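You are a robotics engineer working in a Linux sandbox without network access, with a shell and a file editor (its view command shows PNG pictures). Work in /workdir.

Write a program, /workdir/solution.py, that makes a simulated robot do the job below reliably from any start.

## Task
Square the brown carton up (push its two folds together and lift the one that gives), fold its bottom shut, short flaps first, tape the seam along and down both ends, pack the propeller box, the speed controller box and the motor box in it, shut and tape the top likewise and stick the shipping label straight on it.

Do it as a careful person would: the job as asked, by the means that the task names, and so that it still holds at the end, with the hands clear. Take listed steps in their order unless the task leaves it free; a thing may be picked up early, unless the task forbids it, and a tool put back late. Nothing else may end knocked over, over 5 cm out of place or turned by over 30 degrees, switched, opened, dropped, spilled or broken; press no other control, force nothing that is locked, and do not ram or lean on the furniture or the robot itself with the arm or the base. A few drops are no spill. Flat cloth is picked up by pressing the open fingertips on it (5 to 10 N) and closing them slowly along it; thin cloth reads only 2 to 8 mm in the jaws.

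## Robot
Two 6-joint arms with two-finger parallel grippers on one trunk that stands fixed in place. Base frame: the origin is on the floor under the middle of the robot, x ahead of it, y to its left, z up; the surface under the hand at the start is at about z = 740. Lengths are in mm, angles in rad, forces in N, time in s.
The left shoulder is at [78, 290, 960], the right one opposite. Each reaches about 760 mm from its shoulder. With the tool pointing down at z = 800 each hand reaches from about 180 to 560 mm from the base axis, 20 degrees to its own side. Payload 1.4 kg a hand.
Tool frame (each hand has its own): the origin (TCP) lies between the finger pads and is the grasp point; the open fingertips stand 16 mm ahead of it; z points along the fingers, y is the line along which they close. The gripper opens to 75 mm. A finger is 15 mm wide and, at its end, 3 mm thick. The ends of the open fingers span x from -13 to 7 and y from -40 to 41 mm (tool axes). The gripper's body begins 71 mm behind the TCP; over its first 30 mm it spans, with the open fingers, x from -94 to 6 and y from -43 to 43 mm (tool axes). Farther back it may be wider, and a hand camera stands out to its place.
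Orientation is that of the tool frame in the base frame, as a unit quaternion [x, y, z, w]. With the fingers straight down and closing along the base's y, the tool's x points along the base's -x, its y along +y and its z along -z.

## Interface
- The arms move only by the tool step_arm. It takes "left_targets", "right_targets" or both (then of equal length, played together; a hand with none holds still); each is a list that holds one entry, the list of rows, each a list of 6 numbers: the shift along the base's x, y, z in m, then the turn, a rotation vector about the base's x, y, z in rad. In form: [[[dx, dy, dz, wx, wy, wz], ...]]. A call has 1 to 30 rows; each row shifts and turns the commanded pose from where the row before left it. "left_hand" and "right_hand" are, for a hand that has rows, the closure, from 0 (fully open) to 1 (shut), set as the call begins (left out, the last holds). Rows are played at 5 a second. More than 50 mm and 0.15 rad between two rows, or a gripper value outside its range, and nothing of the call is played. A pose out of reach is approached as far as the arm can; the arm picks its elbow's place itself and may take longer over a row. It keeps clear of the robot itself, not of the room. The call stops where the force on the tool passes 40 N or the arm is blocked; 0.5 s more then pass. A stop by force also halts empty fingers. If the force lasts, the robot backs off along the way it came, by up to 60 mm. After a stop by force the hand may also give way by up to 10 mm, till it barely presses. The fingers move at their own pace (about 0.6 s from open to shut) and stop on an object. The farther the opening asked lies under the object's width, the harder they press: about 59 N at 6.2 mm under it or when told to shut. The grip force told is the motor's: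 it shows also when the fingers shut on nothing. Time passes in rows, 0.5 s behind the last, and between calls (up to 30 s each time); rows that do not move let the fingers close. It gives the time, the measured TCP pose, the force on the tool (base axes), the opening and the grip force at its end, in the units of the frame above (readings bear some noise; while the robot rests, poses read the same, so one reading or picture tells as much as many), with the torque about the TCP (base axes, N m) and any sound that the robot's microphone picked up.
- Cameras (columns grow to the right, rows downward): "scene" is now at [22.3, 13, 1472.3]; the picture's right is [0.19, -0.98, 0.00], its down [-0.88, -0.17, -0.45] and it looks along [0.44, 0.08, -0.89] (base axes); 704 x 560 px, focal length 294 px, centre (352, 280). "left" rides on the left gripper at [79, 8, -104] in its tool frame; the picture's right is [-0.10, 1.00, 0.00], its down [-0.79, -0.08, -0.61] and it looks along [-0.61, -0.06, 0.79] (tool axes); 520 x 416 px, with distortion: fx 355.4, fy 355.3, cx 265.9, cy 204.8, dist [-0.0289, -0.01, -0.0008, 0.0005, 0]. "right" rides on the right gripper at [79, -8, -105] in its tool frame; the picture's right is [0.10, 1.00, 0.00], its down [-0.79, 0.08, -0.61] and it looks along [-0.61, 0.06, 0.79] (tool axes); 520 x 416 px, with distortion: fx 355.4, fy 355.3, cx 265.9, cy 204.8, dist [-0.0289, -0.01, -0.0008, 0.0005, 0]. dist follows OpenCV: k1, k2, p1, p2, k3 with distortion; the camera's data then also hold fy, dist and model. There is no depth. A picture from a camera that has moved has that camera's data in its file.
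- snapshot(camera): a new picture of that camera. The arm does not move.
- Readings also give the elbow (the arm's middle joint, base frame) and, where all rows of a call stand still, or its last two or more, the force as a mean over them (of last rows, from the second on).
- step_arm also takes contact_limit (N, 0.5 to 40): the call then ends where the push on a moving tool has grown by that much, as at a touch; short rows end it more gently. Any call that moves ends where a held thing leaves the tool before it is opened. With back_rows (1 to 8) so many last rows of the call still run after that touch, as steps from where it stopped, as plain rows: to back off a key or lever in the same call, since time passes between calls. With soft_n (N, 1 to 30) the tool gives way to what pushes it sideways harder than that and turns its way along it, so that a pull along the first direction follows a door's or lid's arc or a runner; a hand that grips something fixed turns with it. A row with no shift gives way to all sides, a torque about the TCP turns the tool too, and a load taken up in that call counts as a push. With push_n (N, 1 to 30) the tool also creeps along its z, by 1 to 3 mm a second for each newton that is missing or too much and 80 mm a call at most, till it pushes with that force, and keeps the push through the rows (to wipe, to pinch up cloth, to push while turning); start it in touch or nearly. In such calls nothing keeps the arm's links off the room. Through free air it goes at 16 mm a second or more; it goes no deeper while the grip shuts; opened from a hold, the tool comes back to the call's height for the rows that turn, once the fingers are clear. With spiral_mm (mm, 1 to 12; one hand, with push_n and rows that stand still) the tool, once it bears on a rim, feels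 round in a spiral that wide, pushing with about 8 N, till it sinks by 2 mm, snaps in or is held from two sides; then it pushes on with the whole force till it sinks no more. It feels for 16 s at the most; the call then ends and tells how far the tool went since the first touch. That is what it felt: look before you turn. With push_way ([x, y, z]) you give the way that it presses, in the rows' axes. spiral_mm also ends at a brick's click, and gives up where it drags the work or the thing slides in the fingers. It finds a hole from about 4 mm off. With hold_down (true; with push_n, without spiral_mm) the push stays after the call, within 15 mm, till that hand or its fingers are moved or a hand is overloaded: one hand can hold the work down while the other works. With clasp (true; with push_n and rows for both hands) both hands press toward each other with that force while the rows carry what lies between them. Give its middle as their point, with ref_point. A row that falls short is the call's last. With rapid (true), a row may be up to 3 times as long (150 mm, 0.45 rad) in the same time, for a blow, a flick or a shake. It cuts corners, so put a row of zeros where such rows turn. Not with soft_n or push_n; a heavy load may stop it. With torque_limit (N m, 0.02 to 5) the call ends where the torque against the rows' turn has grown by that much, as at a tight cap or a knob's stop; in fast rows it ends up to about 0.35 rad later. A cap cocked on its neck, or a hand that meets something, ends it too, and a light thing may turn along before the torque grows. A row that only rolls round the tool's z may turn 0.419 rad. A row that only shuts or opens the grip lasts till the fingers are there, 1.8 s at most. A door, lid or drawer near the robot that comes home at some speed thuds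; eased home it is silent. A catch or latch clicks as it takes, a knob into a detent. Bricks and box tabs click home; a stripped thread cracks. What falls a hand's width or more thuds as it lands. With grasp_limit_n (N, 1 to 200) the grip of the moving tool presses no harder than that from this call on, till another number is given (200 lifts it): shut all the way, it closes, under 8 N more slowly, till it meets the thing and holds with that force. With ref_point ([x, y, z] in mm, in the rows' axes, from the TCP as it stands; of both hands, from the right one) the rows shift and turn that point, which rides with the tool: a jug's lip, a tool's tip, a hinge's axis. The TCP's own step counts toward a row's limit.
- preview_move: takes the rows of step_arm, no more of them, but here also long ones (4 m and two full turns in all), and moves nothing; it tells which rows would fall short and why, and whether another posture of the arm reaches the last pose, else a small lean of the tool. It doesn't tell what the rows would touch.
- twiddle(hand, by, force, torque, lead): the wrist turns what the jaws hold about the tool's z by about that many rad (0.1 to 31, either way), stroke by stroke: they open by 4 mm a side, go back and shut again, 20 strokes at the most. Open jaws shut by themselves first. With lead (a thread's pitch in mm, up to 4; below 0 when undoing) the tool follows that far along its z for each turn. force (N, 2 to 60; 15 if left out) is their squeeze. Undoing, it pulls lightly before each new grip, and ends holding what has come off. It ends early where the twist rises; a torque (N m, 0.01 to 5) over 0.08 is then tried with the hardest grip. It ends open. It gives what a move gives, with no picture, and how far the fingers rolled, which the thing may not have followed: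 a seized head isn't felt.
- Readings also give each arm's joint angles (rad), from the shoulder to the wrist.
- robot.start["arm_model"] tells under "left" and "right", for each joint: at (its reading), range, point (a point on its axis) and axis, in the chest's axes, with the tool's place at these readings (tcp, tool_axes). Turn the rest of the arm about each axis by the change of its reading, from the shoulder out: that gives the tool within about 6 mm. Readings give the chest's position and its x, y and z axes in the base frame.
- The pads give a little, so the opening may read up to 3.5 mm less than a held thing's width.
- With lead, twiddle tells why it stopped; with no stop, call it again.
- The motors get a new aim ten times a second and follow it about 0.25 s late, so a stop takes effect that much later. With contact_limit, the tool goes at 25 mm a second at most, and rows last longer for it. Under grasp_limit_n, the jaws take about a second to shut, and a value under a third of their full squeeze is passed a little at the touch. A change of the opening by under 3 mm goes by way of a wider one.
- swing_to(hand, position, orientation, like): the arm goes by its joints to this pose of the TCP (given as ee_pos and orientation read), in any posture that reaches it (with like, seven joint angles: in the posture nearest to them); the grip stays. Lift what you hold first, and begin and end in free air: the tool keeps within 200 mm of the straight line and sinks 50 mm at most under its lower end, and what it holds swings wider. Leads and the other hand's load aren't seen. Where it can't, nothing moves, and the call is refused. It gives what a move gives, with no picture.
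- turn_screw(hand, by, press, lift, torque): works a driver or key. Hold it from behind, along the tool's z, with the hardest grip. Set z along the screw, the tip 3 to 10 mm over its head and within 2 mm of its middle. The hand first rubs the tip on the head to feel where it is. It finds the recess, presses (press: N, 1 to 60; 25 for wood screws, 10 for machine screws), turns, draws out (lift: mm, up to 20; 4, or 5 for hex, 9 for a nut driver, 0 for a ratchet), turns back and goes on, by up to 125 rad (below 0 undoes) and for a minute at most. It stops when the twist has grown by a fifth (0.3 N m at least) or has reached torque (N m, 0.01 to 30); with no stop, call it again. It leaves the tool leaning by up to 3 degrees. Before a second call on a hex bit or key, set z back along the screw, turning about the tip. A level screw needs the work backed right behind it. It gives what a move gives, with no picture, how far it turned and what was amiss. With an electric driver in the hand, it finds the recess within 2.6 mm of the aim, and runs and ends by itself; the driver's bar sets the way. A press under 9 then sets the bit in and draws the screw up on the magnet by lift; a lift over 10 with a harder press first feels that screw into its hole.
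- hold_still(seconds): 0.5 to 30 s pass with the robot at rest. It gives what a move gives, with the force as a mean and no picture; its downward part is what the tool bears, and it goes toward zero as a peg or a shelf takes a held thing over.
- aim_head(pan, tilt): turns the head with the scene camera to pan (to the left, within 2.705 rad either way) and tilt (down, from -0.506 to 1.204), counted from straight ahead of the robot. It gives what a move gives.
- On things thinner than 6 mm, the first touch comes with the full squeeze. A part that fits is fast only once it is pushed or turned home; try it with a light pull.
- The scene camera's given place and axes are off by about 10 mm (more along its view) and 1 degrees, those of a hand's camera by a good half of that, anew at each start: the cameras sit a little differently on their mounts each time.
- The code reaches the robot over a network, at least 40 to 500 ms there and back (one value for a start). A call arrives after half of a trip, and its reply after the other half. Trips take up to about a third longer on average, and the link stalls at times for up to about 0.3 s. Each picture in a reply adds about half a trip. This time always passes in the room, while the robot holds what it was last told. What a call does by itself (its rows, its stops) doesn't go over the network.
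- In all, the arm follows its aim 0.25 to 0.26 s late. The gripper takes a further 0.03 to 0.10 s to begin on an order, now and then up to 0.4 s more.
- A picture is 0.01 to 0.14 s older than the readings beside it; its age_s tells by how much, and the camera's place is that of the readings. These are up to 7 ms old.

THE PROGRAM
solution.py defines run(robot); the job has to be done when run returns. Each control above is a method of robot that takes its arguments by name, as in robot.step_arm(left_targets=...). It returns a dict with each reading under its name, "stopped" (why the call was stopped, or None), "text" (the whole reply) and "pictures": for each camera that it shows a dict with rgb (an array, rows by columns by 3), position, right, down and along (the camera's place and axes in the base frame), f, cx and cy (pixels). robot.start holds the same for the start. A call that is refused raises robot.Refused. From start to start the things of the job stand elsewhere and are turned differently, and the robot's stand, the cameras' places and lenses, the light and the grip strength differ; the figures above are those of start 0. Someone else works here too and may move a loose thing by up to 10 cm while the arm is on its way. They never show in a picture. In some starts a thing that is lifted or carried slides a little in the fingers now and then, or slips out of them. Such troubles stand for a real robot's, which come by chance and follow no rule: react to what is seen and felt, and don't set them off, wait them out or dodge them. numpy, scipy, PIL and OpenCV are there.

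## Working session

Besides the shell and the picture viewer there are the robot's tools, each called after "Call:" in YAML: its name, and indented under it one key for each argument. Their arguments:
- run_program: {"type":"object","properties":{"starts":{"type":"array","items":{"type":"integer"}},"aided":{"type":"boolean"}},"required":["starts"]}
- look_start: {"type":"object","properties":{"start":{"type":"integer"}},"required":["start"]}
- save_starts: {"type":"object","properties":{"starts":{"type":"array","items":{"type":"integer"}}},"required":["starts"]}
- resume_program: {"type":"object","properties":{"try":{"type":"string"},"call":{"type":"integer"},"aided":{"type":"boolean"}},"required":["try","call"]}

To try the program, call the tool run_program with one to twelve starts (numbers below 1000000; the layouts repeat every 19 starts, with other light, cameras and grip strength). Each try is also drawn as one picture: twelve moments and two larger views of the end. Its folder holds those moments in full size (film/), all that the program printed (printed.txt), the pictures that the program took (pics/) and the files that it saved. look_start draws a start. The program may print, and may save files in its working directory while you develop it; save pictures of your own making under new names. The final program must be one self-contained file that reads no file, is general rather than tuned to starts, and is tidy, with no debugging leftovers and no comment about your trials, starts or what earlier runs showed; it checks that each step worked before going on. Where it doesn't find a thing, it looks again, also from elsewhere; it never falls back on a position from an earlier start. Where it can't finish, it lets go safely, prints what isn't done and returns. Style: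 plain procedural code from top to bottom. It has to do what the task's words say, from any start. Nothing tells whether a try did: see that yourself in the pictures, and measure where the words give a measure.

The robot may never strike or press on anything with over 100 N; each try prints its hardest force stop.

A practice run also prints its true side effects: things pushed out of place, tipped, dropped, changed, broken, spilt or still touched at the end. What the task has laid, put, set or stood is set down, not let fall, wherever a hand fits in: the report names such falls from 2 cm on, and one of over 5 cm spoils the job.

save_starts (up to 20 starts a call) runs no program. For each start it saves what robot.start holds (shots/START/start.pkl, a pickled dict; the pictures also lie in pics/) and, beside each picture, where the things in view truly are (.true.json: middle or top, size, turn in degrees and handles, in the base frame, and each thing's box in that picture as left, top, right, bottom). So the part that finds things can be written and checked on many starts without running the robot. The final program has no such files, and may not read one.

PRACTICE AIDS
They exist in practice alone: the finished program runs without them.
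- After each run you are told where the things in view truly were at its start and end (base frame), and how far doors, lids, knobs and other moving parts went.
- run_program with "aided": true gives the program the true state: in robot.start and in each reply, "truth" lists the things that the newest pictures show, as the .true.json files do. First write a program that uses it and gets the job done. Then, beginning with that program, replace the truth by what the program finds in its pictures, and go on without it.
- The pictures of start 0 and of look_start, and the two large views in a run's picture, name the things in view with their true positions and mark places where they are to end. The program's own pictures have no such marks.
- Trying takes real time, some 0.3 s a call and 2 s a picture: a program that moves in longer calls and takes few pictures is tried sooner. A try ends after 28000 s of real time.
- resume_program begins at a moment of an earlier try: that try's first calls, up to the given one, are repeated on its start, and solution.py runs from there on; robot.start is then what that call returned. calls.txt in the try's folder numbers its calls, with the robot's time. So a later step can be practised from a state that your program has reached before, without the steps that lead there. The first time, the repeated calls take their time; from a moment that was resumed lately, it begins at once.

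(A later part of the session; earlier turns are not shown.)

```bash
cd /workdir; cat src/d_motion.py src/g_looking.py src/h_planning.py
```

```text
# ------------------------------------------------------------------ moving

def readings(hand):
    angles = np.array(world.reply[hand + '_joint angles'], float)[[0, 1, 3, 4, 5, 6]]
    return angles - BACKLASH * world.arms[hand].drift


def opening(hand):
    return world.reply[hand + '_width']


def measured(hand):
    """The hand's last goal, moved to where the hand has really got to."""
    goal = world.arms[hand].goal
    p, R = tool_pose(hand, readings(hand), goal)
    return goal._replace(p=p + R @ goal.point, R=R)


def adopt(hand):
    """Take where the hand is as its goal, with no push."""
    arm = world.arms[hand]
    arm.trim, arm.wanted = np.zeros(6), readings(hand)
    arm.goal = arm.goal._replace(force=ZERO)
    arm.goal = measured(hand)


def spheres_now(hand):
    return arm_spheres(hand, readings(hand), opening(hand), world.arms[hand].goal.cargo)


def motor_aims(hand, path, goal):
    """Aims for the soft joints that make up for their friction, the cargo and the wanted push."""
    arm = world.arms[hand]
    aims = path + arm.trim + outer_torques(chain(hand, path), goal) / STIFFNESS
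    for aim, q, load in zip(aims, path, joint_load(hand, path, goal)):
        arm.drift = np.clip(arm.drift + (q - arm.wanted) / (0.25 * DEG), -1, 1)
        arm.wanted = q
        aim += (FRICTION + LOAD_FRICTION * np.abs(load)) * arm.drift
    return np.clip(aims, LOWEST + 0.01, HIGHEST - 0.01)


def resample(path, counts):
    """Divide each step of a path into so many parts."""
    return np.vstack([path[:1]] + [np.linspace(a, b, n + 1)[1:]
                                   for a, b, n in zip(path, path[1:], counts)])


def rows_of(hand, path):
    p, R = chain(hand, path)[:2]
    return np.c_[np.diff(p, axis=0) / 1000, rotvec(R[1:] @ inverse(R[:-1]))]


def rows_needed(hand, path, step, turn):
    rows = rows_of(hand, path)
    return np.maximum(norm(rows[:, :3], axis=1) * 1000 / step, norm(rows[:, 3:], axis=1) / turn)


def play(paths, goals, rest):
    """Run the arms together through joints and forces (n, 9), to end at their goals."""
    count = max(len(path) for path in paths.values()) + rest
    aims, grips = {}, {}
    for hand, path in paths.items():
        arm = world.arms[hand]
        path = path[np.minimum(np.arange(count), len(path) - 1)]
        pushing = goals[hand]._replace(force=path[:, 6:])
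        aims[hand] = np.vstack([arm.sent, motor_aims(hand, path[:, :6], pushing)])
        if goals[hand].jaws != arm.goal.jaws:
            grips[hand + '_hand'] = float(np.clip(1 - goals[hand].jaws / 75, 0, 1))
            grips['grasp_limit_n'] = min(goals[hand].squeeze for hand in paths)
        arm.goal = goals[hand]
    parts = np.max([rows_needed(hand, aims[hand], 45, 0.135) for hand in aims], 0).astype(int) + 1
    aims = {hand: resample(aims[hand], parts) for hand in aims}
    for first in range(0, parts.sum(), 30):
        targets = {}
        for hand, path in aims.items():
            targets[hand + '_targets'] = [rows_of(hand, path[first:first + 31]).tolist()]
            world.arms[hand].sent = path[first:first + 31][-1]
        world.reply = world.robot.step_arm(**targets, **grips)
        world.heard += (world.reply.get('heard') or '').split(', ')
        grips = {}
        if world.reply['stopped']:
            for hand in HANDS:
                adopt(hand)
                world.arms[hand].sent = readings(hand)
            raise Trouble(world.reply['stopped'])
        for hand in aims:
            if any(key.startswith(hand + ' hand out of reach') for key in world.reply):
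                adopt(hand)
                raise Trouble('the %s hand could not follow its way' % hand)


def move(step=10, turn=6, rest=1, **ways):
    """Move the hands in straight lines, side by side, through a goal or a list of goals each."""
    ways = {hand: way if isinstance(way, list) else [way] for hand, way in ways.items()}
    last = {hand: world.arms[hand].goal for hand in ways}
    paths = {hand: [np.r_[world.arms[hand].wanted, last[hand].force]] for hand in ways}
    for k in range(max(len(way) for way in ways.values())):
        legs, count = {}, 1
        for hand, way in ways.items():
            a, b = last[hand], way[min(k, len(way) - 1)]
            a, w = shifted(a, a.R @ (b.point - a.point)), rotvec(b.R @ a.R.T)
            count = max(count, norm(b.p - a.p) / step, norm(w) / (turn * DEG), norm(b.force - a.force) / 2)
            legs[hand], last[hand] = (a, b, w), b
        t = np.linspace(0, 1, int(np.ceil(count)) + 1)[1:, None]
        for hand, (a, b, w) in legs.items():
            line = b._replace(p=a.p + t * (b.p - a.p), R=rotmat(t * w) @ a.R,
                              force=a.force + t * (b.force - a.force))
            q, margin = solve(hand, line)
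            if margin.min() < -0.04:
                raise Trouble('the %s hand cannot reach there' % hand)
            paths[hand] += list(np.c_[q, line.force])
    paths = {hand: np.array(path) for hand, path in paths.items()}
    swing = np.max([np.abs(np.diff(path[:, :6], axis=0)).max(1) for path in paths.values()], 0)
    parts = (swing / (1.3 * turn * DEG)).astype(int) + 1
    play({hand: resample(path, parts)[1:] for hand, path in paths.items()}, last, rest)


def settle(*hands, within=2.0):
    """Trim the aims of hands that are free until they are truly at their goals."""
    for _ in range(4):
        off = [hand for hand in hands if norm(measured(hand).p - world.arms[hand].goal.p) > within]
        if not off:
            return
        for hand in off:
            arm = world.arms[hand]
            error = arm.wanted - readings(hand)
            error *= np.abs(error) > np.array([.08, .08, .08, .15, .15, .3]) * DEG
            onward = error * arm.drift >= 0.75 * np.abs(error)
            arm.trim = np.clip(arm.trim + np.where(onward, 1, 0.7) * error, -MOST_TRIM, MOST_TRIM)
            arm.drift = np.where(onward, arm.drift, 0.8 * np.sign(error))
        move(rest=2, **{hand: world.arms[hand].goal for hand in off})


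def wait(seconds):
    world.reply = world.robot.hold_still(seconds=seconds)


def grip(hand, jaws, squeeze=200):
    move(rest=4 if squeeze == 200 else 7, **{hand: world.arms[hand].goal._replace(jaws=jaws, squeeze=squeeze)})


def free_way(hand, start, end, jaws, other, solids):
    """Joints from start to end that keep clear of the boxes and of the other arm's spheres."""
    def room(q):
        spheres = arm_spheres(hand, q, jaws, world.arms[hand].goal.cargo)
        return np.minimum(clearance(spheres, solids), sphere_gap(spheres, other) - 20)

    def line(*stops):
        stops = np.array(stops)
        return resample(stops, (np.abs(np.diff(stops, axis=0)).max(1) / 0.06).astype(int) + 1)

    def is_free(path):
        need = 30
        for q, there in ((start, room_at_ends[0]), (end, room_at_ends[1])):
            need = np.minimum(need, there - 3 + 25 * np.abs(path - q).max(1))
        return (room(path) >= need).all()

    room_at_ends = room(np.array([start, end]))
    if is_free(line(start, end)):
        return line(start, end)
    random = np.random.default_rng(0)
    raised = np.array([0, -0.15, -0.15, 0.15, 0, 0])
    for spread in (0.5, 1, 1.5, 2, 3, 4):
        vias = np.array([start, end]) + spread * (raised + random.normal(0, 0.15, (120, 2, 6)))
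        vias += random.uniform(0, 0.5, (120, 2, 1)) * np.array([end - start, start - end])
        vias = np.clip(vias, LOWEST + 0.1, HIGHEST - 0.1)
        paths = [line(start, *via, end) for via in vias[room(vias).min(1) > 25]]
        for path in sorted(paths, key=len)[:40]:
            if is_free(path):
                return path
    raise Trouble('the %s arm has no free way' % hand)


def travel(rest=2, **goals):
    """Bring the hands through free air to their goals, together where that is safe."""
    solids = np.concatenate([obstacles(), TABLE_TOP])
    ends, jaws, paths = {}, {}, {}
    for hand, goal in goals.items():
        ends[hand], margin = solve(hand, goal)
        if margin < 0:
            raise Trouble('the %s hand cannot reach there' % hand)
        jaws[hand] = max(goal.jaws, opening(hand))

    def spheres(hand, q):
        return arm_spheres(hand, q, jaws[hand], goals[hand].cargo)

    def follow(paths):
        for hand, path in paths.items():
            arm = world.arms[hand]
            arm.trim = np.zeros(6)
            pace = 0.7 if arm.goal.cargo.name else 1.0
            rows = np.r_[0, np.cumsum(rows_needed(hand, path, 42 * pace, 0.125 * pace) + 1e-6)]
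            t = np.linspace(0, 1, int(rows[-1]) + 3)[1:]
            eased = rows[-1] * np.interp(t, [0, t[0], 1 - t[0], 1], [0, t[0] / 2, 1 - t[0] / 2, 1])
            paths[hand] = np.array([np.interp(eased, rows, joint) for joint in path.T]).T
        count = max(len(path) for path in paths.values())
        return {hand: path[np.minimum(np.arange(count), len(path) - 1)] for hand, path in paths.items()}

    def run(paths):
        play({hand: np.c_[path, np.zeros((len(path), 3))] for hand, path in paths.items()}, goals, rest)

    order = sorted(goals, key=lambda hand: -sphere_gap(spheres(hand, ends[hand]), spheres_now(OTHER[hand])))
    other = spheres_now(OTHER[order[0]])
    for hand in order:
        paths[hand] = free_way(hand, world.arms[hand].wanted, ends[hand], jaws[hand], other, solids)
        other = spheres(hand, ends[hand])
    paths = follow(paths)
    if len(paths) == 2:
        apart = sphere_gap(*[spheres(hand, path) for hand, path in paths.items()])
        if apart.min() < min(50, apart[0] - 3, apart[-1] - 3):
            for hand in order:
                run({hand: paths[hand]})
            return
    run(paths)


def park(**azimuths):
    """Draw the hands in to their own shoulders, turned outward, for the head to see the table."""
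    goals = {}
    for hand, azimuth in (azimuths or {'left': 5, 'right': 30}).items():
        yaw, goal = -SIDE[hand] * azimuth, world.arms[hand].goal
        p = SHOULDER[hand] + Rz(yaw) @ [270, 0, 40]
        if norm(p - goal.p) > 1:
            goals[hand] = goal._replace(p=p, R=tool(yaw, 15), point=ZERO, force=ZERO)
    if goals:
        travel(**goals)


def renew_aim(hand):
    """Tell the robot the hand's aim outright, as steps add up wrongly after a stop."""
    p, R = chain(hand, world.arms[hand].sent)[:2]
    world.reply = world.robot.swing_to(hand=hand, position=p.tolist(), like=world.reply[hand + '_joint angles'],
                                       orientation=Rotation.from_matrix(R).as_quat().tolist())


def start_arms(robot):
    world.robot, world.reply, world.heard, world.arms = robot, robot.start, [], {}
    for hand in HANDS:
        arm = world.arms[hand] = SimpleNamespace(errors=np.zeros(24), drift=np.zeros(6))
        p, R = chain(hand, readings(hand))[:2]
        camera = robot.start['pictures'][hand]
        axes = np.array([camera[key] for key in ('right', 'down', 'along')], float).T
        arm.goal, arm.mount = Goal(p, R, jaws=75.0), (R.T @ (camera['position'] - p), R.T @ axes)
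        arm.sent = readings(hand)
        adopt(hand)



# ------------------------------------------------------------------ looking

def lookouts(target):
    """Views of the table from the head, with the arms drawn aside, and then from the hands."""
    for left, right in ((5, 30), (12, 80), (-8, 10), (35, 55)):
        park(left=left, right=right)
        yield take('scene')
    for hand in HANDS:
        if not world.arms[hand].goal.cargo.name:
            for goal in spread_views(hand, target, 3):
                travel(rest=4, **{hand: goal})
                yield take(hand)
            park()


def seek(name):
    """Look for a thing until it is found."""
    near = world.places.get(name)
    for view in lookouts(np.r_[(400, -100) if near is None else near[:2], TABLE]):
        place = find(view, name, near)
        if place is not None:
            world.places[name] = place
            return
    raise Trouble('the %s is not to be seen' % name)


def has_moved(place, before, period=360):
    return norm(place[:2] - before[:2]) > 12 or abs(wrap(place[2] - before[2], period)) > 8


def survey():
    """Find the carton afresh, and with it the other things that are in view; gives that view."""
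    for view in lookouts(np.r_[world.carton.place[:2], TABLE + 60]):
        carton = find_carton(view, [world.carton] + world.maybe)
        if carton:
            break
    else:
        raise Trouble('the carton is not to be seen')
    world.carton, world.maybe = carton, []
    for name in loose_things() + ['label feeder']:
        place = find(view, name, world.places[name])
        if place is not None and has_moved(place, world.places[name], 90):
            world.places[name] = place
    return view


def make_sure_of_carton():
    """Check, with the hands close by, that the carton is still where it was seen."""
    view = take('scene')
    carton = shift_carton(view, evidence(view, 'card', brown_things('carton')), world.carton)[0]
    if has_moved(carton.place, world.carton.place):
        world.carton = carton
        raise Trouble('the carton has moved')


def take_stock():
    """Find all the things, and learn from the flat carton how the arms and cameras are off."""
    world.reply = world.robot.aim_head(pan=-0.3, tilt=1.08)
    world.carton = None
    seek('tape gun')
    world.carton = Carton(np.array([400.0, -200.0, 0.0]), FLAT, 2.0, np.zeros(8))
    for view in lookouts(np.r_[world.carton.place[:2], TABLE]):
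        carton = find_carton(view, [world.carton])
        if carton and view.camera == 'scene':
            world.carton = world.carton._replace(place=carton.place)
            break
    else:
        raise Trouble('the carton is not to be seen')
    for name in ('leaflet', 'label feeder', *BOXES):
        seek(name)

    views = [view]
    for hand in HANDS:
        for goal in spread_views(hand, np.r_[world.carton.place[:2], TABLE], 12):
            travel(rest=4, **{hand: goal})
            views.append(take(hand))
        park()
    make_sure_of_carton()
    errors, misses = fit_errors(views)
    if np.median(np.concatenate(misses)) > 0.8:
        raise Trouble('the views of the carton do not agree')
    world.head_errors = errors['scene']
    for hand in HANDS:
        world.arms[hand].errors = errors[hand]
        adopt(hand)

    world.carton = world.carton._replace(place=world.carton.place + errors['carton'])
    for name in list(world.places):
        seek(name)

    # The table is trusted to reach as far to the front as the things do, and well past the gun.
    corners = obstacles('leaflet')[len(FIXTURES):].reshape(-1, 3)
    world.front, world.right = max(corners[:, 0].min(), 190), min(world.places['tape gun'][1] - 290, -750)


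# ------------------------------------------------------------------ planning
#
# A pose is a dict with a goal for one hand or both, given about a thing's place. It may also hold
# the 'body' that the hands move, the 'walls' that a hand reaches in between, the 'share' of the way
# to that place at which it is taken, and an 'offset' of the thing from that place.
# A job is a list of parts; each part is a dict of the styles it can be done in, with their poses.
# Ease is 1 where there is fair room for the joints and round the arms, and 0 where there is none.

# The places of the carton at which the arms may be able to do each of its jobs.
SQUARING_PLACES = grid(range(335, 471, 15), range(-335, -154, 20), range(-20, 5, 6))
TURNING_PLACES = grid(range(375, 481, 15), range(-255, -79, 25), range(-26, -1, 6))
FOLDING_PLACES = grid(range(335, 426, 15), range(-250, -89, 20), range(-10, 7, 4))
PACKING_PLACES = grid(range(350, 411, 15), range(-250, -169, 20), range(-10, 7, 4))
TAPING_PLACES = grid(range(395, 471, 15), range(-250, -89, 20), range(32, 53, 4))


def body_of(solids):
    """Boxes as a cloud of small spheres."""
    edges = solids[:, [4, 2, 1]] - solids[:, :1]
    points = (solids[:, :1] + grid(np.linspace(0, 1, 5), (0, 1), (0, 1)) @ edges).reshape(-1, 3)
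    return np.c_[points, np.zeros(len(points))]


def carton_body(carton, shift=ZERO):
    return body_of(carton_slabs(carton._replace(place=ZERO)) + shift)[::2]


def stance(pose, places):
    """For each place, the ease of a pose for the arms alone, and all that it fills as spheres."""
    easy, arms, aimed = np.full(len(places), 2.0), [], []
    for hand in HANDS:
        if hand in pose:
            goal = placed(pose[hand], places)
            q, margin = solve(hand, goal)
            aims = q + outer_torques(chain(hand, q), goal) / STIFFNESS
            arms.append(arm_spheres(hand, q, goal.jaws, goal.cargo))
            aimed.append(arm_spheres(hand, aims, goal.jaws) if goal.force.any() else arms[-1])
            easy = np.min([easy, margin / 0.12, (joint_margin(aims) + 0.04) / 0.12,
                           clearance(aimed[-1], FIXTURES) / 20], 0)
            if 'walls' in pose:
                wrist = arms[-1][:, -20:]
                wrist = np.dstack([from_place(wrist[..., :3], places[:, None]), wrist[..., 3]])
                easy = np.minimum(easy, gaps(wrist, pose['walls']).min(-1) / 12)
    if len(arms) == 2:
        easy = np.minimum(easy, np.minimum(sphere_gap(*arms), sphere_gap(*aimed)) / 20)
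    if 'body' in pose:
        arms.append(np.insert(at_place(pose['body'][:, :3], places[:, None]), 3, 0, axis=-1))
    return easy, np.concatenate(arms, -2)


def on_the_way(pose, places, start):
    places = places if start is None else start + pose.get('share', 1) * (places - start)
    return places + apply(Rz(places[:, 2]), pose.get('offset', ZERO))


def ease(poses, places, solids, movable=(), start=None, slack=0):
    """The ease of going through some poses, for each place. Movable things only lessen it."""
    easy = np.full(len(places), 2.0)
    for pose in poses:
        live = np.flatnonzero(easy > 0)
        if len(live):
            own, spheres = stance(pose, on_the_way(pose, places[live], start))
            easy[live] = np.minimum(easy[live], own)
            live, spheres = live[own > 0], spheres[own > 0]
        if len(live):
            easy[live] = np.minimum(easy[live], (gaps(spheres, solids).min(-1) + slack) / 20)
            if len(movable):
                easy[live] = np.minimum(easy[live], np.maximum(gaps(spheres, movable).min(-1) / 15, 0.9))
    return easy


def rate(job, places, start=None):
    """The ease of each part of a job on the carton, by style and place."""
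    solids = obstacles('carton', *loose_things())
    movable = np.array([solid for name in loose_things() for solid in solids_of(name, world.places[name])])
    return [np.array([ease(poses, places, solids, movable, start) for poses in part.values()])
            for part in job]


def job_ease(job, places, start=None):
    return np.min([ratings.max(0) for ratings in rate(job, places, start)], 0)


def choose(places, easy):
    """The place that is easiest along with those round it, as the carton may land off; and its ease."""
    nearness = np.exp(-(((places[:, None] - places) / [22, 28, 7]) ** 2).sum(-1))
    easy = np.clip(easy, 0, 1)
    best = (easy + 2 * nearness @ easy / nearness.sum(1).max()).argmax()
    return places[best], easy[best]


def room_of(poses, place, start=None):
    return np.vstack([stance(pose, on_the_way(pose, place[None], start))[1][0] for pose in poses])


def best_styles(job, place, start=None):
    """The style in which each part of a job is best done at a place, and the room that it takes."""
    styles = [list(part)[np.minimum(ratings, 1.05).argmax()]
              for part, ratings in zip(job, rate(job, place[None], start))]
    return styles, np.vstack([room_of(part[style], place, start) for part, style in zip(job, styles)])
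```

```bash
cd /workdir; cat src/i_handling.py
```

```text
# ------------------------------------------------------------------ picking and putting

def gun_grasp(pitch, roll):
    """The open fingers astride the handle, as near to the roll as their backs allow."""
    return Goal(np.array([-38 if roll else -54, -16.5, GUN_HEIGHT + 2]), tool(0, pitch, 0, roll), jaws=48.0)


def box_grasp(name, yaw, pitch, ahead=0, depth=18):
    """The open fingers astride a box, with the camera toward yaw and the tips so far ahead."""
    width, height = BOXES[name][1:]
    return Goal(Rz(yaw) @ [ahead, 0, TABLE + height - depth], tool(yaw, pitch, 0, 180), TIP,
                min(width + 20, 75.0), squeeze=BOX_SQUEEZE)


def holding(name, grasp):
    """A grasp, in the thing's own frame, shut on that thing."""
    tcp = grasp.p - grasp.R @ grasp.point
    if name in BOXES:
        spheres = body_of(solids_of(name, ZERO))
        width, mass, middle = BOXES[name][1], BOX_MASS, spheres[:, :3].mean(0)
    else:
        spheres = GUN_SPHERES + [0, 0, GUN_HEIGHT, 0]
        width, mass, middle = GUN_HANDLE, GUN_MASS, GUN_MIDDLE + GUN_HEIGHT * UP
    spheres = np.c_[(spheres[:, :3] - tcp) @ grasp.R, spheres[:, 3]]
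    return grasp._replace(jaws=0.0, cargo=Cargo(name, width, mass, (middle - tcp) @ grasp.R, spheres))


def box_yaws(name):
    return range(0, 360, 90 if BOXES[name][0] == BOXES[name][1] else 180)


def grasp_ease(name, hand, grasp, places):
    """The ease of taking a thing from each of some places, or of putting it there."""
    lifted = shifted(holding(name, grasp), 60 * UP, jaws=grasp.jaws)
    poses = [{hand: goal} for goal in (grasp, backed(grasp, 75), lifted)]
    return ease(poses, places, obstacles(name), slack=4)


def holds(hand, cargo):
    return abs(opening(hand) + 1.5 - cargo.width) < 4.5


def check_hold(hand):
    cargo = world.arms[hand].goal.cargo
    if not holds(hand, cargo):
        raise Trouble('the %s is not in the hand' % cargo.name)


def come_over(name, hand, grasp):
    """Bring the open hand over a thing, following it if it has been moved; gives its place."""
    period = np.array([2000, 2000, 360 // len(box_yaws(name)) if name in BOXES else 360])
    for _ in range(3):
        place = world.places[name]
        travel(rest=3, **{hand: backed(placed(grasp, place), 75)})
        seen = find(take(hand), name, place, least=0.3)
        if seen is None:
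            break
        seen = place + wrap(seen - place, period)
        if not has_moved(seen, place):
            return seen if name in BOXES else place
        world.places[name] = seen
        if grasp_ease(name, hand, grasp, seen[None])[0] < 0.2:
            break
    raise Trouble('the %s is not where it was seen' % name)


def pick(name, hand, grasp):
    place = come_over(name, hand, grasp)
    world.homes.setdefault(name, place)
    goal = placed(grasp, place)
    move(rest=2, **{hand: goal})
    settle(hand)
    if norm(measured(hand).p - goal.p) > 6:
        raise Trouble('the fingers do not get round the ' + name)
    grip(hand, 0.0, grasp.squeeze)
    held = placed(holding(name, grasp), place)
    if not holds(hand, held.cargo):
        grip(hand, grasp.jaws)
        raise Trouble('the fingers have missed the ' + name)
    world.arms[hand].taken = grasp, world.places.pop(name)
    move(**{hand: [held, shifted(held, 60 * UP)]})
    check_hold(hand)


def let_go(hand, goal, jaws):
    """Lower the cargo the last bit to a goal, until it rests, and open the fingers."""
    move(rest=2, **{hand: shifted(goal, 8 * UP)})
    settle(hand, within=3)
    check_hold(hand)
    move(step=4, **{hand: shifted(goal, force=-UP)})
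    move(rest=2, **{hand: goal._replace(cargo=NOTHING)})
    grip(hand, jaws, goal.squeeze)


def put(name, hand, grasp, place):
    goal = placed(holding(name, grasp), place)
    travel(**{hand: shifted(goal, 60 * UP)})
    let_go(hand, goal, grasp.jaws)
    world.places[name] = place
    move(step=15, **{hand: backed(world.arms[hand].goal, 75)})


def spots_for(name):
    """The free places on the table that a thing could be put in."""
    if name in BOXES:
        spots = grid(range(220, 600, 25), range(-300, 300, 25), range(-180, 180, 20))
    else:
        spots = grid(range(300, 600, 25), range(-720, -400, 25), range(-30, 91, 10))
    points = at_place(body_of(solids_of(name, ZERO))[:, :3], spots[:, None])
    spheres = np.insert(points, 3, 0, axis=-1)
    low, high = points.min(1), points.max(1)
    free = (low[:, 0] > world.front) & (high[:, 1] < 310) & (low[:, 1] > world.right)
    return spots[free][gaps(spheres[free], obstacles(name)).min(-1) > 25]


def relocate(name, spots, worth):
    """Move a thing to one of some spots: one that is easy and worth much, and near if possible."""
    seek(name)
    place, best = world.places[name], (0,)
    if name in BOXES:
        grasps = [box_grasp(name, yaw, pitch, ahead) for ahead in (0, 20 - BOXES[name][0] / 2)
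                  for yaw in box_yaws(name) for pitch in (0, -15, 15, -30, 30)]
    else:
        grasps = [gun_grasp(pitch, roll) for pitch in (0, 15, 30, 45) for roll in (0, 180)]
    good = np.flatnonzero(worth > 0)
    good = good[np.argsort(norm(spots[good] - place, axis=1) / 2000 - worth[good])[:400]]
    spots, worth = spots[good], worth[good] * (1 - norm(spots[good] - place, axis=1) / 3000)
    for hand in HANDS:
        for grasp in grasps:
            first = grasp_ease(name, hand, grasp, place[None])[0]
            if first > 0.2 and len(spots):
                score = min(first, 1.2) * np.minimum(grasp_ease(name, hand, grasp, spots) - 0.2, 0.9) * worth
                if score.max() > best[0]:
                    best = score.max(), hand, grasp, spots[score.argmax()]
    if not best[0]:
        return False
    hand, grasp, spot = best[1:]
    pick(name, hand, grasp)
    put(name, hand, grasp, spot)
    return True


def out_of(room, name, spots):
    """For each spot, 1 if a thing there is well out of some room, down to 0 if it is in the way."""
    low = room[room[:, 2] - room[:, 3] < TABLE + 90]
    distances = np.array([gaps(low, solids_of(name, spot)).min(initial=200) for spot in spots])
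    return np.clip((distances - 18) / 25, 0, 1)


def put_aside(name, room):
    """Move a thing out of some room; the gun goes where it can be taken up for taping."""
    spots = spots_for(name)
    worth = out_of(room, name, spots) * (0.3 + 0.7 * out_of(world.room, name, spots))
    if name not in BOXES:
        worth *= np.clip(grasp_ease(name, 'right', TAPING_GRASP, spots) - 0.6, 0, 0.6)
    return relocate(name, spots, worth)


def apart(room, name):
    return gaps(room, solids_of(name, world.places[name])).min()


def make_room(room):
    """Put aside a thing that lies in some room, or one that hems it in; tell whether one was moved."""
    blocking = [name for name in loose_things() if apart(room, name) < 12]
    if any(put_aside(name, room) for name in blocking):
        return True
    for name in blocking:
        if apart(room, name) < 0:
            around = body_of(solids_of(name, world.places[name])) + [0, 0, 0, 60]
            if any(put_aside(other, np.vstack([room, around])) for other in loose_things()
                   if other != name and apart(around, other) < 12):
                return True
            raise Trouble('the %s is in the way' % name)
    return False


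def withdraw():
    """Let go of the work, draw the hands back, and put what they hold where it was taken from."""
    for hand in HANDS:
        adopt(hand)
        goal = world.arms[hand].goal
        if goal.cargo.mass and not holds(hand, goal.cargo):
            world.places[goal.cargo.name] = np.r_[goal.p[:2], 0]
            goal = goal._replace(cargo=NOTHING)
        if not goal.cargo.name:
            move(rest=4, **{hand: goal._replace(jaws=min(opening(hand) + 12, 75.0))})
        goal = world.arms[hand].goal
        ways = [backed(goal, back, up) for back, up in ((50, 20), (25, 50), (0, 50), (20, 0), (0, 0))]
        move(**{hand: next(way for way in ways if solve(hand, way)[1] > 0 or way is ways[-1])})
    park()
    for hand in HANDS:
        renew_aim(hand)
    for hand, arm in world.arms.items():
        if arm.goal.cargo.mass:
            put(arm.goal.cargo.name, hand, *arm.taken)
            park()
```

```bash
cd /workdir; cat src/j_carton.py
```

```text
# ------------------------------------------------------------------ moving the carton

# For a quarter turn the hands tilt the carton in the air, set its edge down and let it roll on.
LIFT, TILT_IN_AIR, LAST_TILT = 22, 60, 80
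GRIP_OFFSET = {FLAT: (-12, 0, 18), INVERTED: (-25, 0, 10), LYING: (-22, 0, 18), UPRIGHT: (0, 0, 20)}


def work(*poses, **options):
    """Move the hands through poses that are given about the carton's place."""
    move(**options, **{hand: [placed(pose[hand], pose.get('place', world.carton.place)) for pose in poses]
                       for hand in HANDS if hand in poses[0]})


def approach(pose):
    """Travel to a pose close to the carton, and check that the carton is still there."""
    travel(**{hand: placed(pose[hand], world.carton.place) for hand in HANDS if hand in pose})
    make_sure_of_carton()


def hovering(pose, back, up=0):
    return {key: backed(value, back, up) if key in HANDS else value for key, value in pose.items()}


def lag(hand):
    """By how much a hand falls short of its goal, about the carton's place."""
    return Rz(-world.carton.place[2]) @ (world.arms[hand].goal.p - measured(hand).p)


def is_lifted(carton, turn):
    """The carton is lifted to turn it, and when it stands as an open tube, which sliding would skew."""
    return turn or (carton.turns % 2 and carton.flaps[:4].max() < 60)


def rolling_shift(carton, tilt):
    """How far behind its place a tilted carton has to be to roll down into that place."""
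    slabs, landing = carton_slabs(carton._replace(place=ZERO)), max(tilt, TILT_IN_AIR)
    shift = (slabs[:4, :, 2].mean() - TABLE) * (sin(landing) - 1) - slabs[..., 0].max() * cos(landing)
    return shift * min(tilt / TILT_IN_AIR, 1) * AHEAD


def sliding_goal(hand, carton, pitch, lean, out):
    """Shut fingertips against a fold of the flat carton, or against an end wall of the square one."""
    R = tool(0, pitch, SIDE[hand] * lean)
    if carton.wall < 60:
        reach = LENGTH / 2 + WIDTH / 2 * cos(carton.wall)
        height = TABLE + tip_depth(R, UP) + (hand == 'right') * WIDTH * sin(carton.wall - 2) * (carton.wall > 7)
    else:
        reach = LENGTH / 2 + CARD
        height = carton_slabs(carton)[:4, :, 2].mean() + (15 if carton.turns == UPRIGHT else 0)
    return Goal(height * UP - (reach + tip_depth(R, LEFT) + out) * SIDE[hand] * LEFT, R, TIP)


def lifting_goal(hand, carton, pitch, lean, out, tilt):
    """Open fingertips against an end wall of the tilted carton."""
    walls = carton_slabs(carton._replace(place=ZERO, turns=carton.turns + tilt / 90))[:4]
    p = walls.mean((0, 1)) + Ry(tilt) @ GRIP_OFFSET[carton.turns] + rolling_shift(carton, tilt)
    R = tool(0, pitch - min(tilt, TILT_IN_AIR), SIDE[hand] * lean, SIDE[hand] * 90)
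    return Goal(p - (LENGTH / 2 + CARD + out) * SIDE[hand] * LEFT, R, HEEL, 52.0)


def clasp_goal(hand, carton, style, tilt=0, out=0, up=0, squeeze=0, down=0):
    lifted, pitch, lean = style
    goal = lifting_goal(hand, carton, pitch, lean, out, tilt) if lifted else sliding_goal(hand, carton, pitch, lean, out)
    return shifted(goal, up * UP, force=squeeze * SIDE[hand] * LEFT - down * UP)


def standing_off(carton):
    return {'out': 12, 'up': 40} if carton.wall < 60 else {'out': 26, 'up': 15}


def carrying(carton, turn=0):
    """The job of taking the carton between both hands to a place, maybe with a quarter turn."""
    lift = LIFT * is_lifted(carton, turn)
    if turn:
        pitches, leans = (46, 52, 40, 58, 34, 64, 28, 70, 22, 78), [50]
    elif carton.wall < 60:   # fingertips that point the way they go dig into the table
        pitches, leans = (0, 12) if carton.place[0] < 420 else (0, 12, 25, 40), (0, 15, -15)
    elif lift:
        pitches, leans = (30, 15, 45, 0, 60), [50]
    else:
        pitches, leans = (15, 30, 45, 0), (35, 50)
    styles = [(lift, pitch, lean) for lean in leans for pitch in pitches]
    stages = [(0, 0, 0), (1, turn * LAST_TILT, 0)] + [(share, turn * share * TILT_IN_AIR, lift)
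                                                      for share in (1, 0.5, 0)[:2 + bool(lift)]]

    def poses(hand, style):
        return ([{hand: clasp_goal(hand, carton, style, tilt, up=up, squeeze=4), 'share': share}
                 for share, tilt, up in stages]
                + [{hand: clasp_goal(hand, carton, style, tilt, **standing_off(carton)), 'share': share}
                   for share, tilt, up in stages[:2]])
    body = [{'body': carton_body(carton._replace(turns=carton.turns + tilt / 90),
                                 rolling_shift(carton, tilt) + up * UP), 'share': share}
            for share, tilt, up in [(1, 90 * turn, 0), (1, turn * TILT_IN_AIR, 0)] + stages[3:]]
    return [{style: poses(hand, style) for style in styles} for hand in HANDS] + [{None: body}]


def turning(carton):
    return carrying(carton, 1)


def plan_carry(job, places, turn=0):
    """The carton as it will stand at the best of some places for a job, and the ease of that place."""
    carton = world.carton
    after = carton._replace(turns=(carton.turns + turn) % 4)
    easy = job_ease(job(after), places) * (places[:, 0] > min(world.front, 285) + 45 + 35 * (after.turns % 2))
    if (easy > 0).any():
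        easy[easy > 0] = np.minimum(easy[easy > 0], job_ease(carrying(carton, turn), places[easy > 0], carton.place) + 0.1)
    place, easy = choose(places, easy)
    return after._replace(place=place), easy


def clear_way(job, places, turn):
    """Choose where to take the carton and clear the way; gives it as it will stand, and the styles."""
    for _ in range(6):
        carton = world.carton
        after, easy = plan_carry(job, places, turn)
        if easy < 0.15:
            after, easy = plan_carry(carrying, TURNING_PLACES if turn else (places + carton.place) / 2, turn)
        if easy < 0.15:
            break
        styles, room = best_styles(carrying(carton, turn), after.place, carton.place)
        if not make_room(np.vstack([room, best_styles(job(after), after.place)[1]])):
            return after, styles
        survey()
    raise Trouble('there is no place for the carton')


def catch_up():
    """Aim beyond by as much as the drag of the carton has held the hands back."""
    R, sideways = Rz(world.carton.place[2]), (lag('left') + lag('right'))[1] / 2
    short = {hand: R @ [lag(hand)[0], sideways, 0] for hand in HANDS}
    if 5 < max(norm(by) for by in short.values()) < 45:
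        move(step=5, rest=2, **{hand: shifted(world.arms[hand].goal, short[hand]) for hand in HANDS})


def carry(job, places, turn=0):
    """Take the carton, with a quarter turn or none, to a place that is cleared for a job."""
    after, styles = clear_way(job, places, turn)
    carton, tilt = world.carton, turn * LAST_TILT

    def pose(share, *args, **options):
        both = {hand: clasp_goal(hand, carton, style, *args, **options) for hand, style in zip(HANDS, styles)}
        return {**both, 'place': carton.place + share * (after.place - carton.place)}

    # The fingertips bear lightly on the table beside the flat carton, lest they ride over it.
    lift, bearing = LIFT * is_lifted(carton, turn), 1.0 * (carton.wall < 7)
    squeeze = 5 if lift else 3 if carton.wall < 60 else 4.5
    approach(pose(0, **standing_off(carton)))
    work(pose(0, out=10, up=6 * bearing), rest=2)
    settle(*HANDS, within=3)
    if bearing:
        work(pose(0, out=10, down=bearing), step=3, rest=2)
    work(pose(0, squeeze=1, down=bearing), step=4, rest=2)
    work(pose(0, squeeze=squeeze, down=bearing), rest=2)
    if abs(lag('left')[1] - lag('right')[1]) > 20:
        raise Trouble('the hands do not hold the carton')
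    world.maybe = [after]
    held = {'up': lift, 'squeeze': squeeze, 'down': -0.5 if lift else bearing}
    work(*[pose(share, turn * share * TILT_IN_AIR, **held) for share in np.linspace(0, 1, 10)],
         step=10, turn=3.5, rest=2)
    world.carton, world.maybe = after, [carton]
    if lift:
        work(pose(1, turn * TILT_IN_AIR, squeeze=squeeze), step=5, rest=2)
    else:
        catch_up()
    if turn:
        work(*[pose(1, angle, squeeze=3, down=1) for angle in np.linspace(TILT_IN_AIR, tilt, 4)], step=5, rest=2)
    work(pose(1, tilt), pose(1, tilt, out=10, up=6 * bearing), step=5)
    work(pose(1, tilt, **standing_off(carton)))
    world.maybe = []
    park()
    world.maybe = [carton]
    survey()


def stands_well(job, places, moves):
    """Whether the carton is well enough placed for a job; less is asked after each move."""
    easy = job_ease(job(world.carton), world.carton.place[None])[0]
    return easy > 0.8 or easy > max(0.1, plan_carry(job, places)[1] - 0.25 - 0.2 * moves)


def arrange(job, places):
    """Bring the carton to where a job can be done and clear the way; gives the styles to do it in."""
    moves = 0
    for _ in range(8):
        if stands_well(job, places, moves):
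            styles, room = best_styles(job(world.carton), world.carton.place)
            if not make_room(room):
                return styles
            survey()
        elif moves < 4:
            carry(job, places)
            moves += 1
    raise Trouble('there is no place for the carton')


def turn_to(turns, job, places):
    """Roll the carton away from the robot by quarter turns, to end at a place for a job."""
    for _ in range(6):
        if world.carton.turns == turns:
            return
        aim = (job, places) if (world.carton.turns + 1) % 4 == turns else (turning, TURNING_PLACES)
        if plan_carry(*aim, 1)[1] < 0.5:
            arrange(turning, TURNING_PLACES)
        carry(*aim, 1)
    raise Trouble('the carton does not stand as it should')


# ------------------------------------------------------------------ squaring

def fold_pose(carton, yaws, wall, push=0, down=(0, 0), out=0):
    """The left hand as a stop at the left fold, and the right one at the fold that rises."""
    left = np.array([0, LENGTH / 2 + WIDTH / 2 * cos(carton.wall), TABLE + CARD])
    right = left - (LENGTH + WIDTH * cos(wall)) * LEFT + WIDTH * sin(wall) * UP
    force = push * unit(left - right)
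    return {'left': Goal(left + (4 + out) * LEFT - CARD * UP, tool(yaws[0], 0, -48), np.array([-3.0, 3, 16]),
                         0.0, -force[1] * LEFT - down[0] * UP),
            'right': Goal(right - out * LEFT, tool(yaws[1], 0, 45), np.array([-3.0, 6, 16]),
                          6.0, force - down[1] * UP),
            'body': carton_body(carton._replace(wall=wall), (left + right) / 2 * LEFT)}


def squaring(carton):
    def poses(key, yaw):
        way = [fold_pose(carton, (yaw, yaw), wall, push, (4, 0)) for wall, push in ((2, 10), (60, 6), (110, 5))]
        way.append(hovering(fold_pose(carton, (yaw, yaw), 2, out=8), 0, 25))
        way.append(hovering(way[0], 60) if key == 'left' else fold_pose(carton, (yaw, yaw), 135, down=(0, 5)))
        return [{key: pose[key]} for pose in way]
    offset = WIDTH / 2 * cos(carton.wall) * LEFT
    return ([{yaw: poses(key, yaw) for yaw in yaws}
             for key, yaws in (('left', (15, 0, 28, 42)), ('right', (0, -12, -22)), ('body', (0,)))]
            + [{style: [{**pose, 'offset': offset} for pose in poses] for style, poses in part.items()}
               for part in carrying(carton._replace(wall=90.0))])


def square_up():
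    """Push the folds together, lift the right one and bend it well past square, as it springs back."""
    if world.carton.wall > 78:
        return
    yaws = arrange(squaring, SQUARING_PLACES)
    carton = world.carton

    def pose(*args, **options):
        return fold_pose(carton, yaws, *args, **options)

    def shape(wall):
        shift = WIDTH / 2 * (cos(carton.wall) - cos(wall)) * LEFT
        return carton._replace(place=carton.place + Rz(carton.place[2]) @ shift, wall=wall)

    def press(walls, forces):
        work(*[{'right': pose(wall, down=(0, force))['right'], 'place': carton.place}
               for wall, force in zip(walls, forces)], rest=2)

    flat = carton.wall < 7
    wall = 2 if flat else carton.wall
    approach(hovering(pose(wall, out=8), 0, 25))
    work(pose(wall, out=8), step=5, rest=2)
    settle(*HANDS)
    work(pose(wall, 2, (1, flat)), step=3, rest=3)
    work(pose(wall, 7, (4, 2 * flat)), rest=2)
    world.maybe = [shape(wall) for wall in range(15, 100, 15)]
    if flat:
        for push in range(8, 21, 2):
            work(pose(9, push, (4, 0)), step=4, rest=3)
            if lag('right')[2] < 8 or abs(lag('left')[1] - lag('right')[1]) > 20:
                break
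    for wall, push in ((14, 12), (20, 9), (30, 7), (45, 6.5), (60, 6), (75, 5.5), (90, 5), (110, 5)):
        if wall > carton.wall:
            if abs(lag('left')[1] - lag('right')[1]) > 30 or abs(lag('right')[2]) > 25:
                raise Trouble('a hand has slipped off its fold')
            work(pose(wall, push, (4, 0)), step=6, rest=2)

    work(pose(114, 1, (2, 6)), step=8)
    work({'left': pose(114)['left']}, {'left': backed(pose(114)['left'], 60)})
    world.carton, world.maybe = shape(114), []
    park(left=5)
    world.maybe = [shape(wall) for wall in (60, 75, 90)]
    press(range(120, 139, 6), (6, 5.5, 5, 4.5))
    wait(2)   # a crease sets the better the longer it is held
    press(range(130, 76, -9), (3.5, 4, 4, 4, 3, 3))
    press([80], [0])
    move(right=backed(world.arms['right'].goal, 15, 15))
    world.carton = shape(88)
    survey()
    if world.carton.wall <= 78:
        raise Trouble('the carton has sprung back')


# ------------------------------------------------------------------ folding the flaps

def upper_flaps(carton):
    """Which flaps are the upper ones: the two short ones by hand, and the near and the far long one."""
    if carton.turns == INVERTED:
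        return {'left': 3, 'right': 1}, (0, 2)
    return {'left': 7, 'right': 5}, (6, 4)


def on_flap(carton, index, angle, radius):
    """The middle of a flap, so far from its hinge, and the direction in which it shuts."""
    flap = carton_slabs(with_flaps(carton, [index], angle)._replace(place=ZERO))[4 + index]
    return (flap[0] + flap[5]) / 2 + radius * unit(flap[2] - flap[0]), unit(flap[0] - flap[1])


def short_flap_goal(hand, carton, pitch, angle, push=1, out=0):
    p, shutting = on_flap(carton, upper_flaps(carton)[0][hand], angle, 59)
    R = tool(0, pitch, SIDE[hand] * 31, SIDE[hand] * 90)
    return Goal(p - (CARD / 2 + tip_depth(R, shutting) + out) * shutting, R, TIP, 0.0,
                push * np.interp(angle, (0, 18, 110, 138), (0.5, 5, 5, 3)) * shutting)


def short_folding(carton):
    def pose(pitch, angle, **options):
        return {hand: short_flap_goal(hand, carton, pitch, angle, **options) for hand in HANDS}
    return [{pitch: [pose(pitch, 138), pose(pitch, 80), pose(pitch, 0), pose(pitch, 0, push=0, out=25),
                     {'body': carton_body(carton)}] for pitch in (4, -6)}]


def fold_short_flaps():
    """Push both short flaps in at once, well past shut."""
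    pitch = arrange(short_folding, FOLDING_PLACES)[0]
    carton, flaps = world.carton, list(upper_flaps(world.carton)[0].values())

    def pose(angle, **options):
        return {hand: short_flap_goal(hand, carton, pitch, angle, **options) for hand in HANDS}

    approach(pose(0, push=0, out=25))
    work(pose(0, push=0, out=10), rest=2)
    settle(*HANDS, within=3)
    world.maybe = [with_flaps(carton, flaps, angle) for angle in (0, 40, 80)]
    for angles in np.array_split(np.arange(-2, 139, 10), 3):
        work(*[pose(angle) for angle in angles], step=6, rest=2)
    wait(9)
    behind = max(norm(lag(hand)) for hand in HANDS)
    work(*[pose(angle, push=0) for angle in range(126, 65, -12)])
    work(pose(66, push=0, out=25))
    if behind > 20:
        raise Trouble('a short flap has not given way')
    world.carton, world.maybe = with_flaps(carton, flaps, 86), [carton]
    survey()
    if world.carton.flaps[flaps].min() <= 62:
        raise Trouble('the short flaps do not stay down')


def pinch_pose(carton, index, angle, down=0, jaws=0.0):
    """The left fingers, which come along a long flap from its end and lean with it."""
    p = on_flap(carton, index, angle, 50)[0]
    return {'left': Goal(p + 85 * LEFT, tool(0, angle * np.sign(p[0]), -74, -90), ZERO, jaws, -down * UP)}


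def standing_flaps(carton):
    """The long flaps that are not yet bent far enough for one hand to press both down."""
    return [index for index in upper_flaps(carton)[1] if carton.flaps[index] < 31]


def long_folding(carton):
    poses = [{'body': carton_body(carton)}]
    for index in standing_flaps(carton):
        poses += [pinch_pose(carton, index, 72, 9), pinch_pose(carton, index, 0, 9),
                  hovering(pinch_pose(carton, index, 0, jaws=34.0), 65),
                  hovering(pinch_pose(carton, index, 44, jaws=24.0), 65)]
    return [{None: poses}]


def bend_long_flaps():
    """Pinch each long flap and bend it in."""
    for index in standing_flaps(world.carton):
        arrange(long_folding, FOLDING_PLACES)
        carton, first = world.carton, max(world.carton.flaps[index], 0)

        def pose(*args, **options):
            return pinch_pose(carton, index, *args, **options)

        approach(hovering(pose(first, jaws=34.0), 65))
        work(pose(first, jaws=34.0), rest=2)
        grip('left', 0.0)
        world.maybe = [with_flaps(carton, [index], 39)]
        work(pose(first, 9))
        for angles in np.split(np.linspace(first, 72, 10)[1:], 3):
            work(*[pose(angle, 9) for angle in angles], turn=2.3)
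            if norm(lag('left')) > 18:
                raise Trouble('a long flap does not give way')
        wait(4)
        work(pose(62, 6), pose(52, 3), pose(44, 1), turn=3.5)
        grip('left', 24.0)
        work(hovering(pose(44, jaws=24.0), 65))
        world.carton, world.maybe = world.maybe[0], [carton]
        survey()
        if index in standing_flaps(world.carton):
            raise Trouble('a long flap does not stay bent')
```

```bash
cd /workdir; cat dev/emap.py; cat dev/ck.py; tail -30 /tmp/dry/7/out.txt | cut -c1-200
```

```text
"""ease maps; exec after off.py"""
world.places={}; world.carton=None; world.maybe=[]; world.packed=[]; world.label_grasp=None
world.arms={h:SimpleNamespace(errors=np.zeros(24)) for h in HANDS}
def show(job,title,xs=(360,400,440,480),ys=range(30,-361,-30),yaws=(-20,0,20,30,40,50),solids=None):
    P=grid(xs,ys,yaws); so=obstacles() if solids is None else solids
    e=np.min([np.max([ease(p,P,so) for p in part.values()],0) for part in job],0).reshape(len(xs),len(ys),len(yaws))
    print(title,' y:',ys[0],'..',ys[-1]); print('     '+''.join(('yaw%d'%w).ljust(len(ys)+2) for w in yaws))
    for i in range(len(xs))[::-1]: print(xs[i],' '+'  '.join(''.join('.' if v<0 else '%d'%min(9,v*5) for v in e[i,:,k]) for k in range(len(yaws))))
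def C(turns,wall=90,flaps=np.zeros(8)): return Carton(ZERO,turns,wall,np.array(flaps,float))
def why(poses,place,solids=None):
    place=np.array(place,float); so=obstacles() if solids is None else solids
    for k,pose in enumerate(poses):
        o=[]; A=[]; B=[]
        for h in HANDS:
            if h in pose:
                g=placed(pose[h],place); q,m=solve(h,g); aims=q+outer_torques(chain(h,q),g)/STIFFNESS; S=arm_spheres(h,q,g.jaws,g.cargo); Sa=arm_spheres(h,aims,g.jaws); A.append(S); B.append(Sa)
                mm=np.minimum(q-LOWEST,HIGHEST-q); ma=np.minimum(aims-LOWEST,HIGHEST-aims); gs=gaps(S[:-3],so)
                o.append('%s m%.2f J%d %.2f aimJ%d %.2f gap %.0f(#%d) aimfix %.0f self %.0f'%(h[0],m,mm.argmin()+1,mm.min(),ma.argmin()+1,ma.min(),gs.min(),gs.argmin(),gaps(Sa[:-3],FIXTURES).min(),sphere_gap(Sa[:-20],Sa[-6:])-10))
        if len(A)==2: o.append('arms %.0f %.0f'%(sphere_gap(*A),sphere_gap(*B)))
        print(k,' | '.join(o))
"""exec after off.py and emap.py: load a checkpoint"""
def ck(run,k):
    p=sorted(glob.glob('/workdir/runs/%s/ckpt/%02d_*.pkl'%(run,k)))[0]; d=pickle.load(open(p,'rb')); vars(world).update(vars(unplain(d['world']))); dev.truth=d['truth']; return p
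def parts(job,title,xs,ys,yaws,start=None):
    P=grid(xs,ys,yaws); R=[r.max(0).reshape(len(xs),len(ys),len(yaws)) for r in rate(job,P,start)]
    for n,e in enumerate(R+[np.min(R,0)]):
        print(title,'part',n if n<len(R) else 'ALL',' y:',ys[0],'..',ys[-1],'yaws',list(yaws))
        for i in range(len(xs))[::-1]: print(xs[i],' '+'  '.join(''.join('.' if v<0 else '%d'%min(9,v*5) for v in e[i,:,k]) for k in range(len(yaws))))
import builtins; print=builtins.print
 231  686 play l [389. -93. 806.] e [ 0.1  0.  -0. ] [ 0. -0.  0.] F [-0.3 -4.5 -0. ] w0
 231  686 play r [ 374. -314.  806.] e [ 0.1 -0.  -0. ] [0. 0. 0.] F [ 0.3  4.5 -0. ] w0
 232  690 play l [386. -96. 806.] e [ 0.1  0.  -0. ] [ 0. -0.  0.] F [-0.2 -4.5 -0. ] w0
 232  690 play r [ 375. -318.  806.] e [ 0.1 -0.  -0. ] [0. 0. 0.] F [0.2 4.5 0. ] w0
         near l carton -1 5
 233  692 play l [387. -86. 806.] e [ 0.   0.1 -0. ] [ 0.  0. -0.] F [-0.  0.  0.] w0
 233  692 play r [ 375. -328.  806.] e [ 0.1 -0.  -0. ] [0. 0. 0.] F [ 0. -0.  0.] w0
 234  694 play l [388. -70. 821.] e [ 0.   0.1 -0. ] [ 0.  0. -0.] F [0. 0. 0.] w0
 234  694 play r [ 374. -344.  821.] e [ 0.1 -0.  -0. ] [0. 0. 0.] F [-0. -0.  0.] w0
 235  698 play l [ 329.  324. 1000.] e [ 0.   0.1 -0.1] [ 0. -0. -0.] F [0. 0. 0.] w0
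 235  698 play r [ 294. -435. 1000.] e [ 0.1 -0.   0. ] [-0.  0.  0.] F [ 0. -0.  0.] w0
 235    SEEN T3 [ 381.6 -208.    -2.5] wall 88 flaps [90 86 90 86  0  0  0  0] q 0
      ease max -0.03 at [ 381.6 -208.    -2.5], n>0.7: 0 of 1
      ease max -0.00 at [ 365. -230.   -2.], n>0.7: 0 of 125
      ease max -0.03 at [ 381.6 -208.    -2.5], n>0.7: 0 of 1
      ease max -0.00 at [ 365. -230.   -2.], n>0.7: 0 of 125
      ease max -0.03 at [ 381.6 -208.    -2.5], n>0.7: 0 of 1
      ease max -0.00 at [ 365. -230.   -2.], n>0.7: 0 of 125
      ease max -0.03 at [ 381.6 -208.    -2.5], n>0.7: 0 of 1
      ease max -0.00 at [ 365. -230.   -2.], n>0.7: 0 of 125
Traceback (most recent call last):
  File "/workdir/dev/dry3.py", line 51, in <module>
    try: step()
         ~~~~^^
  File "all", line 2094, in pack
  File "all", line 2060, in pack_box
  File "all", line 2427, in g
  File "all", line 1647, in arrange
Trouble: there is no place for the carton
```

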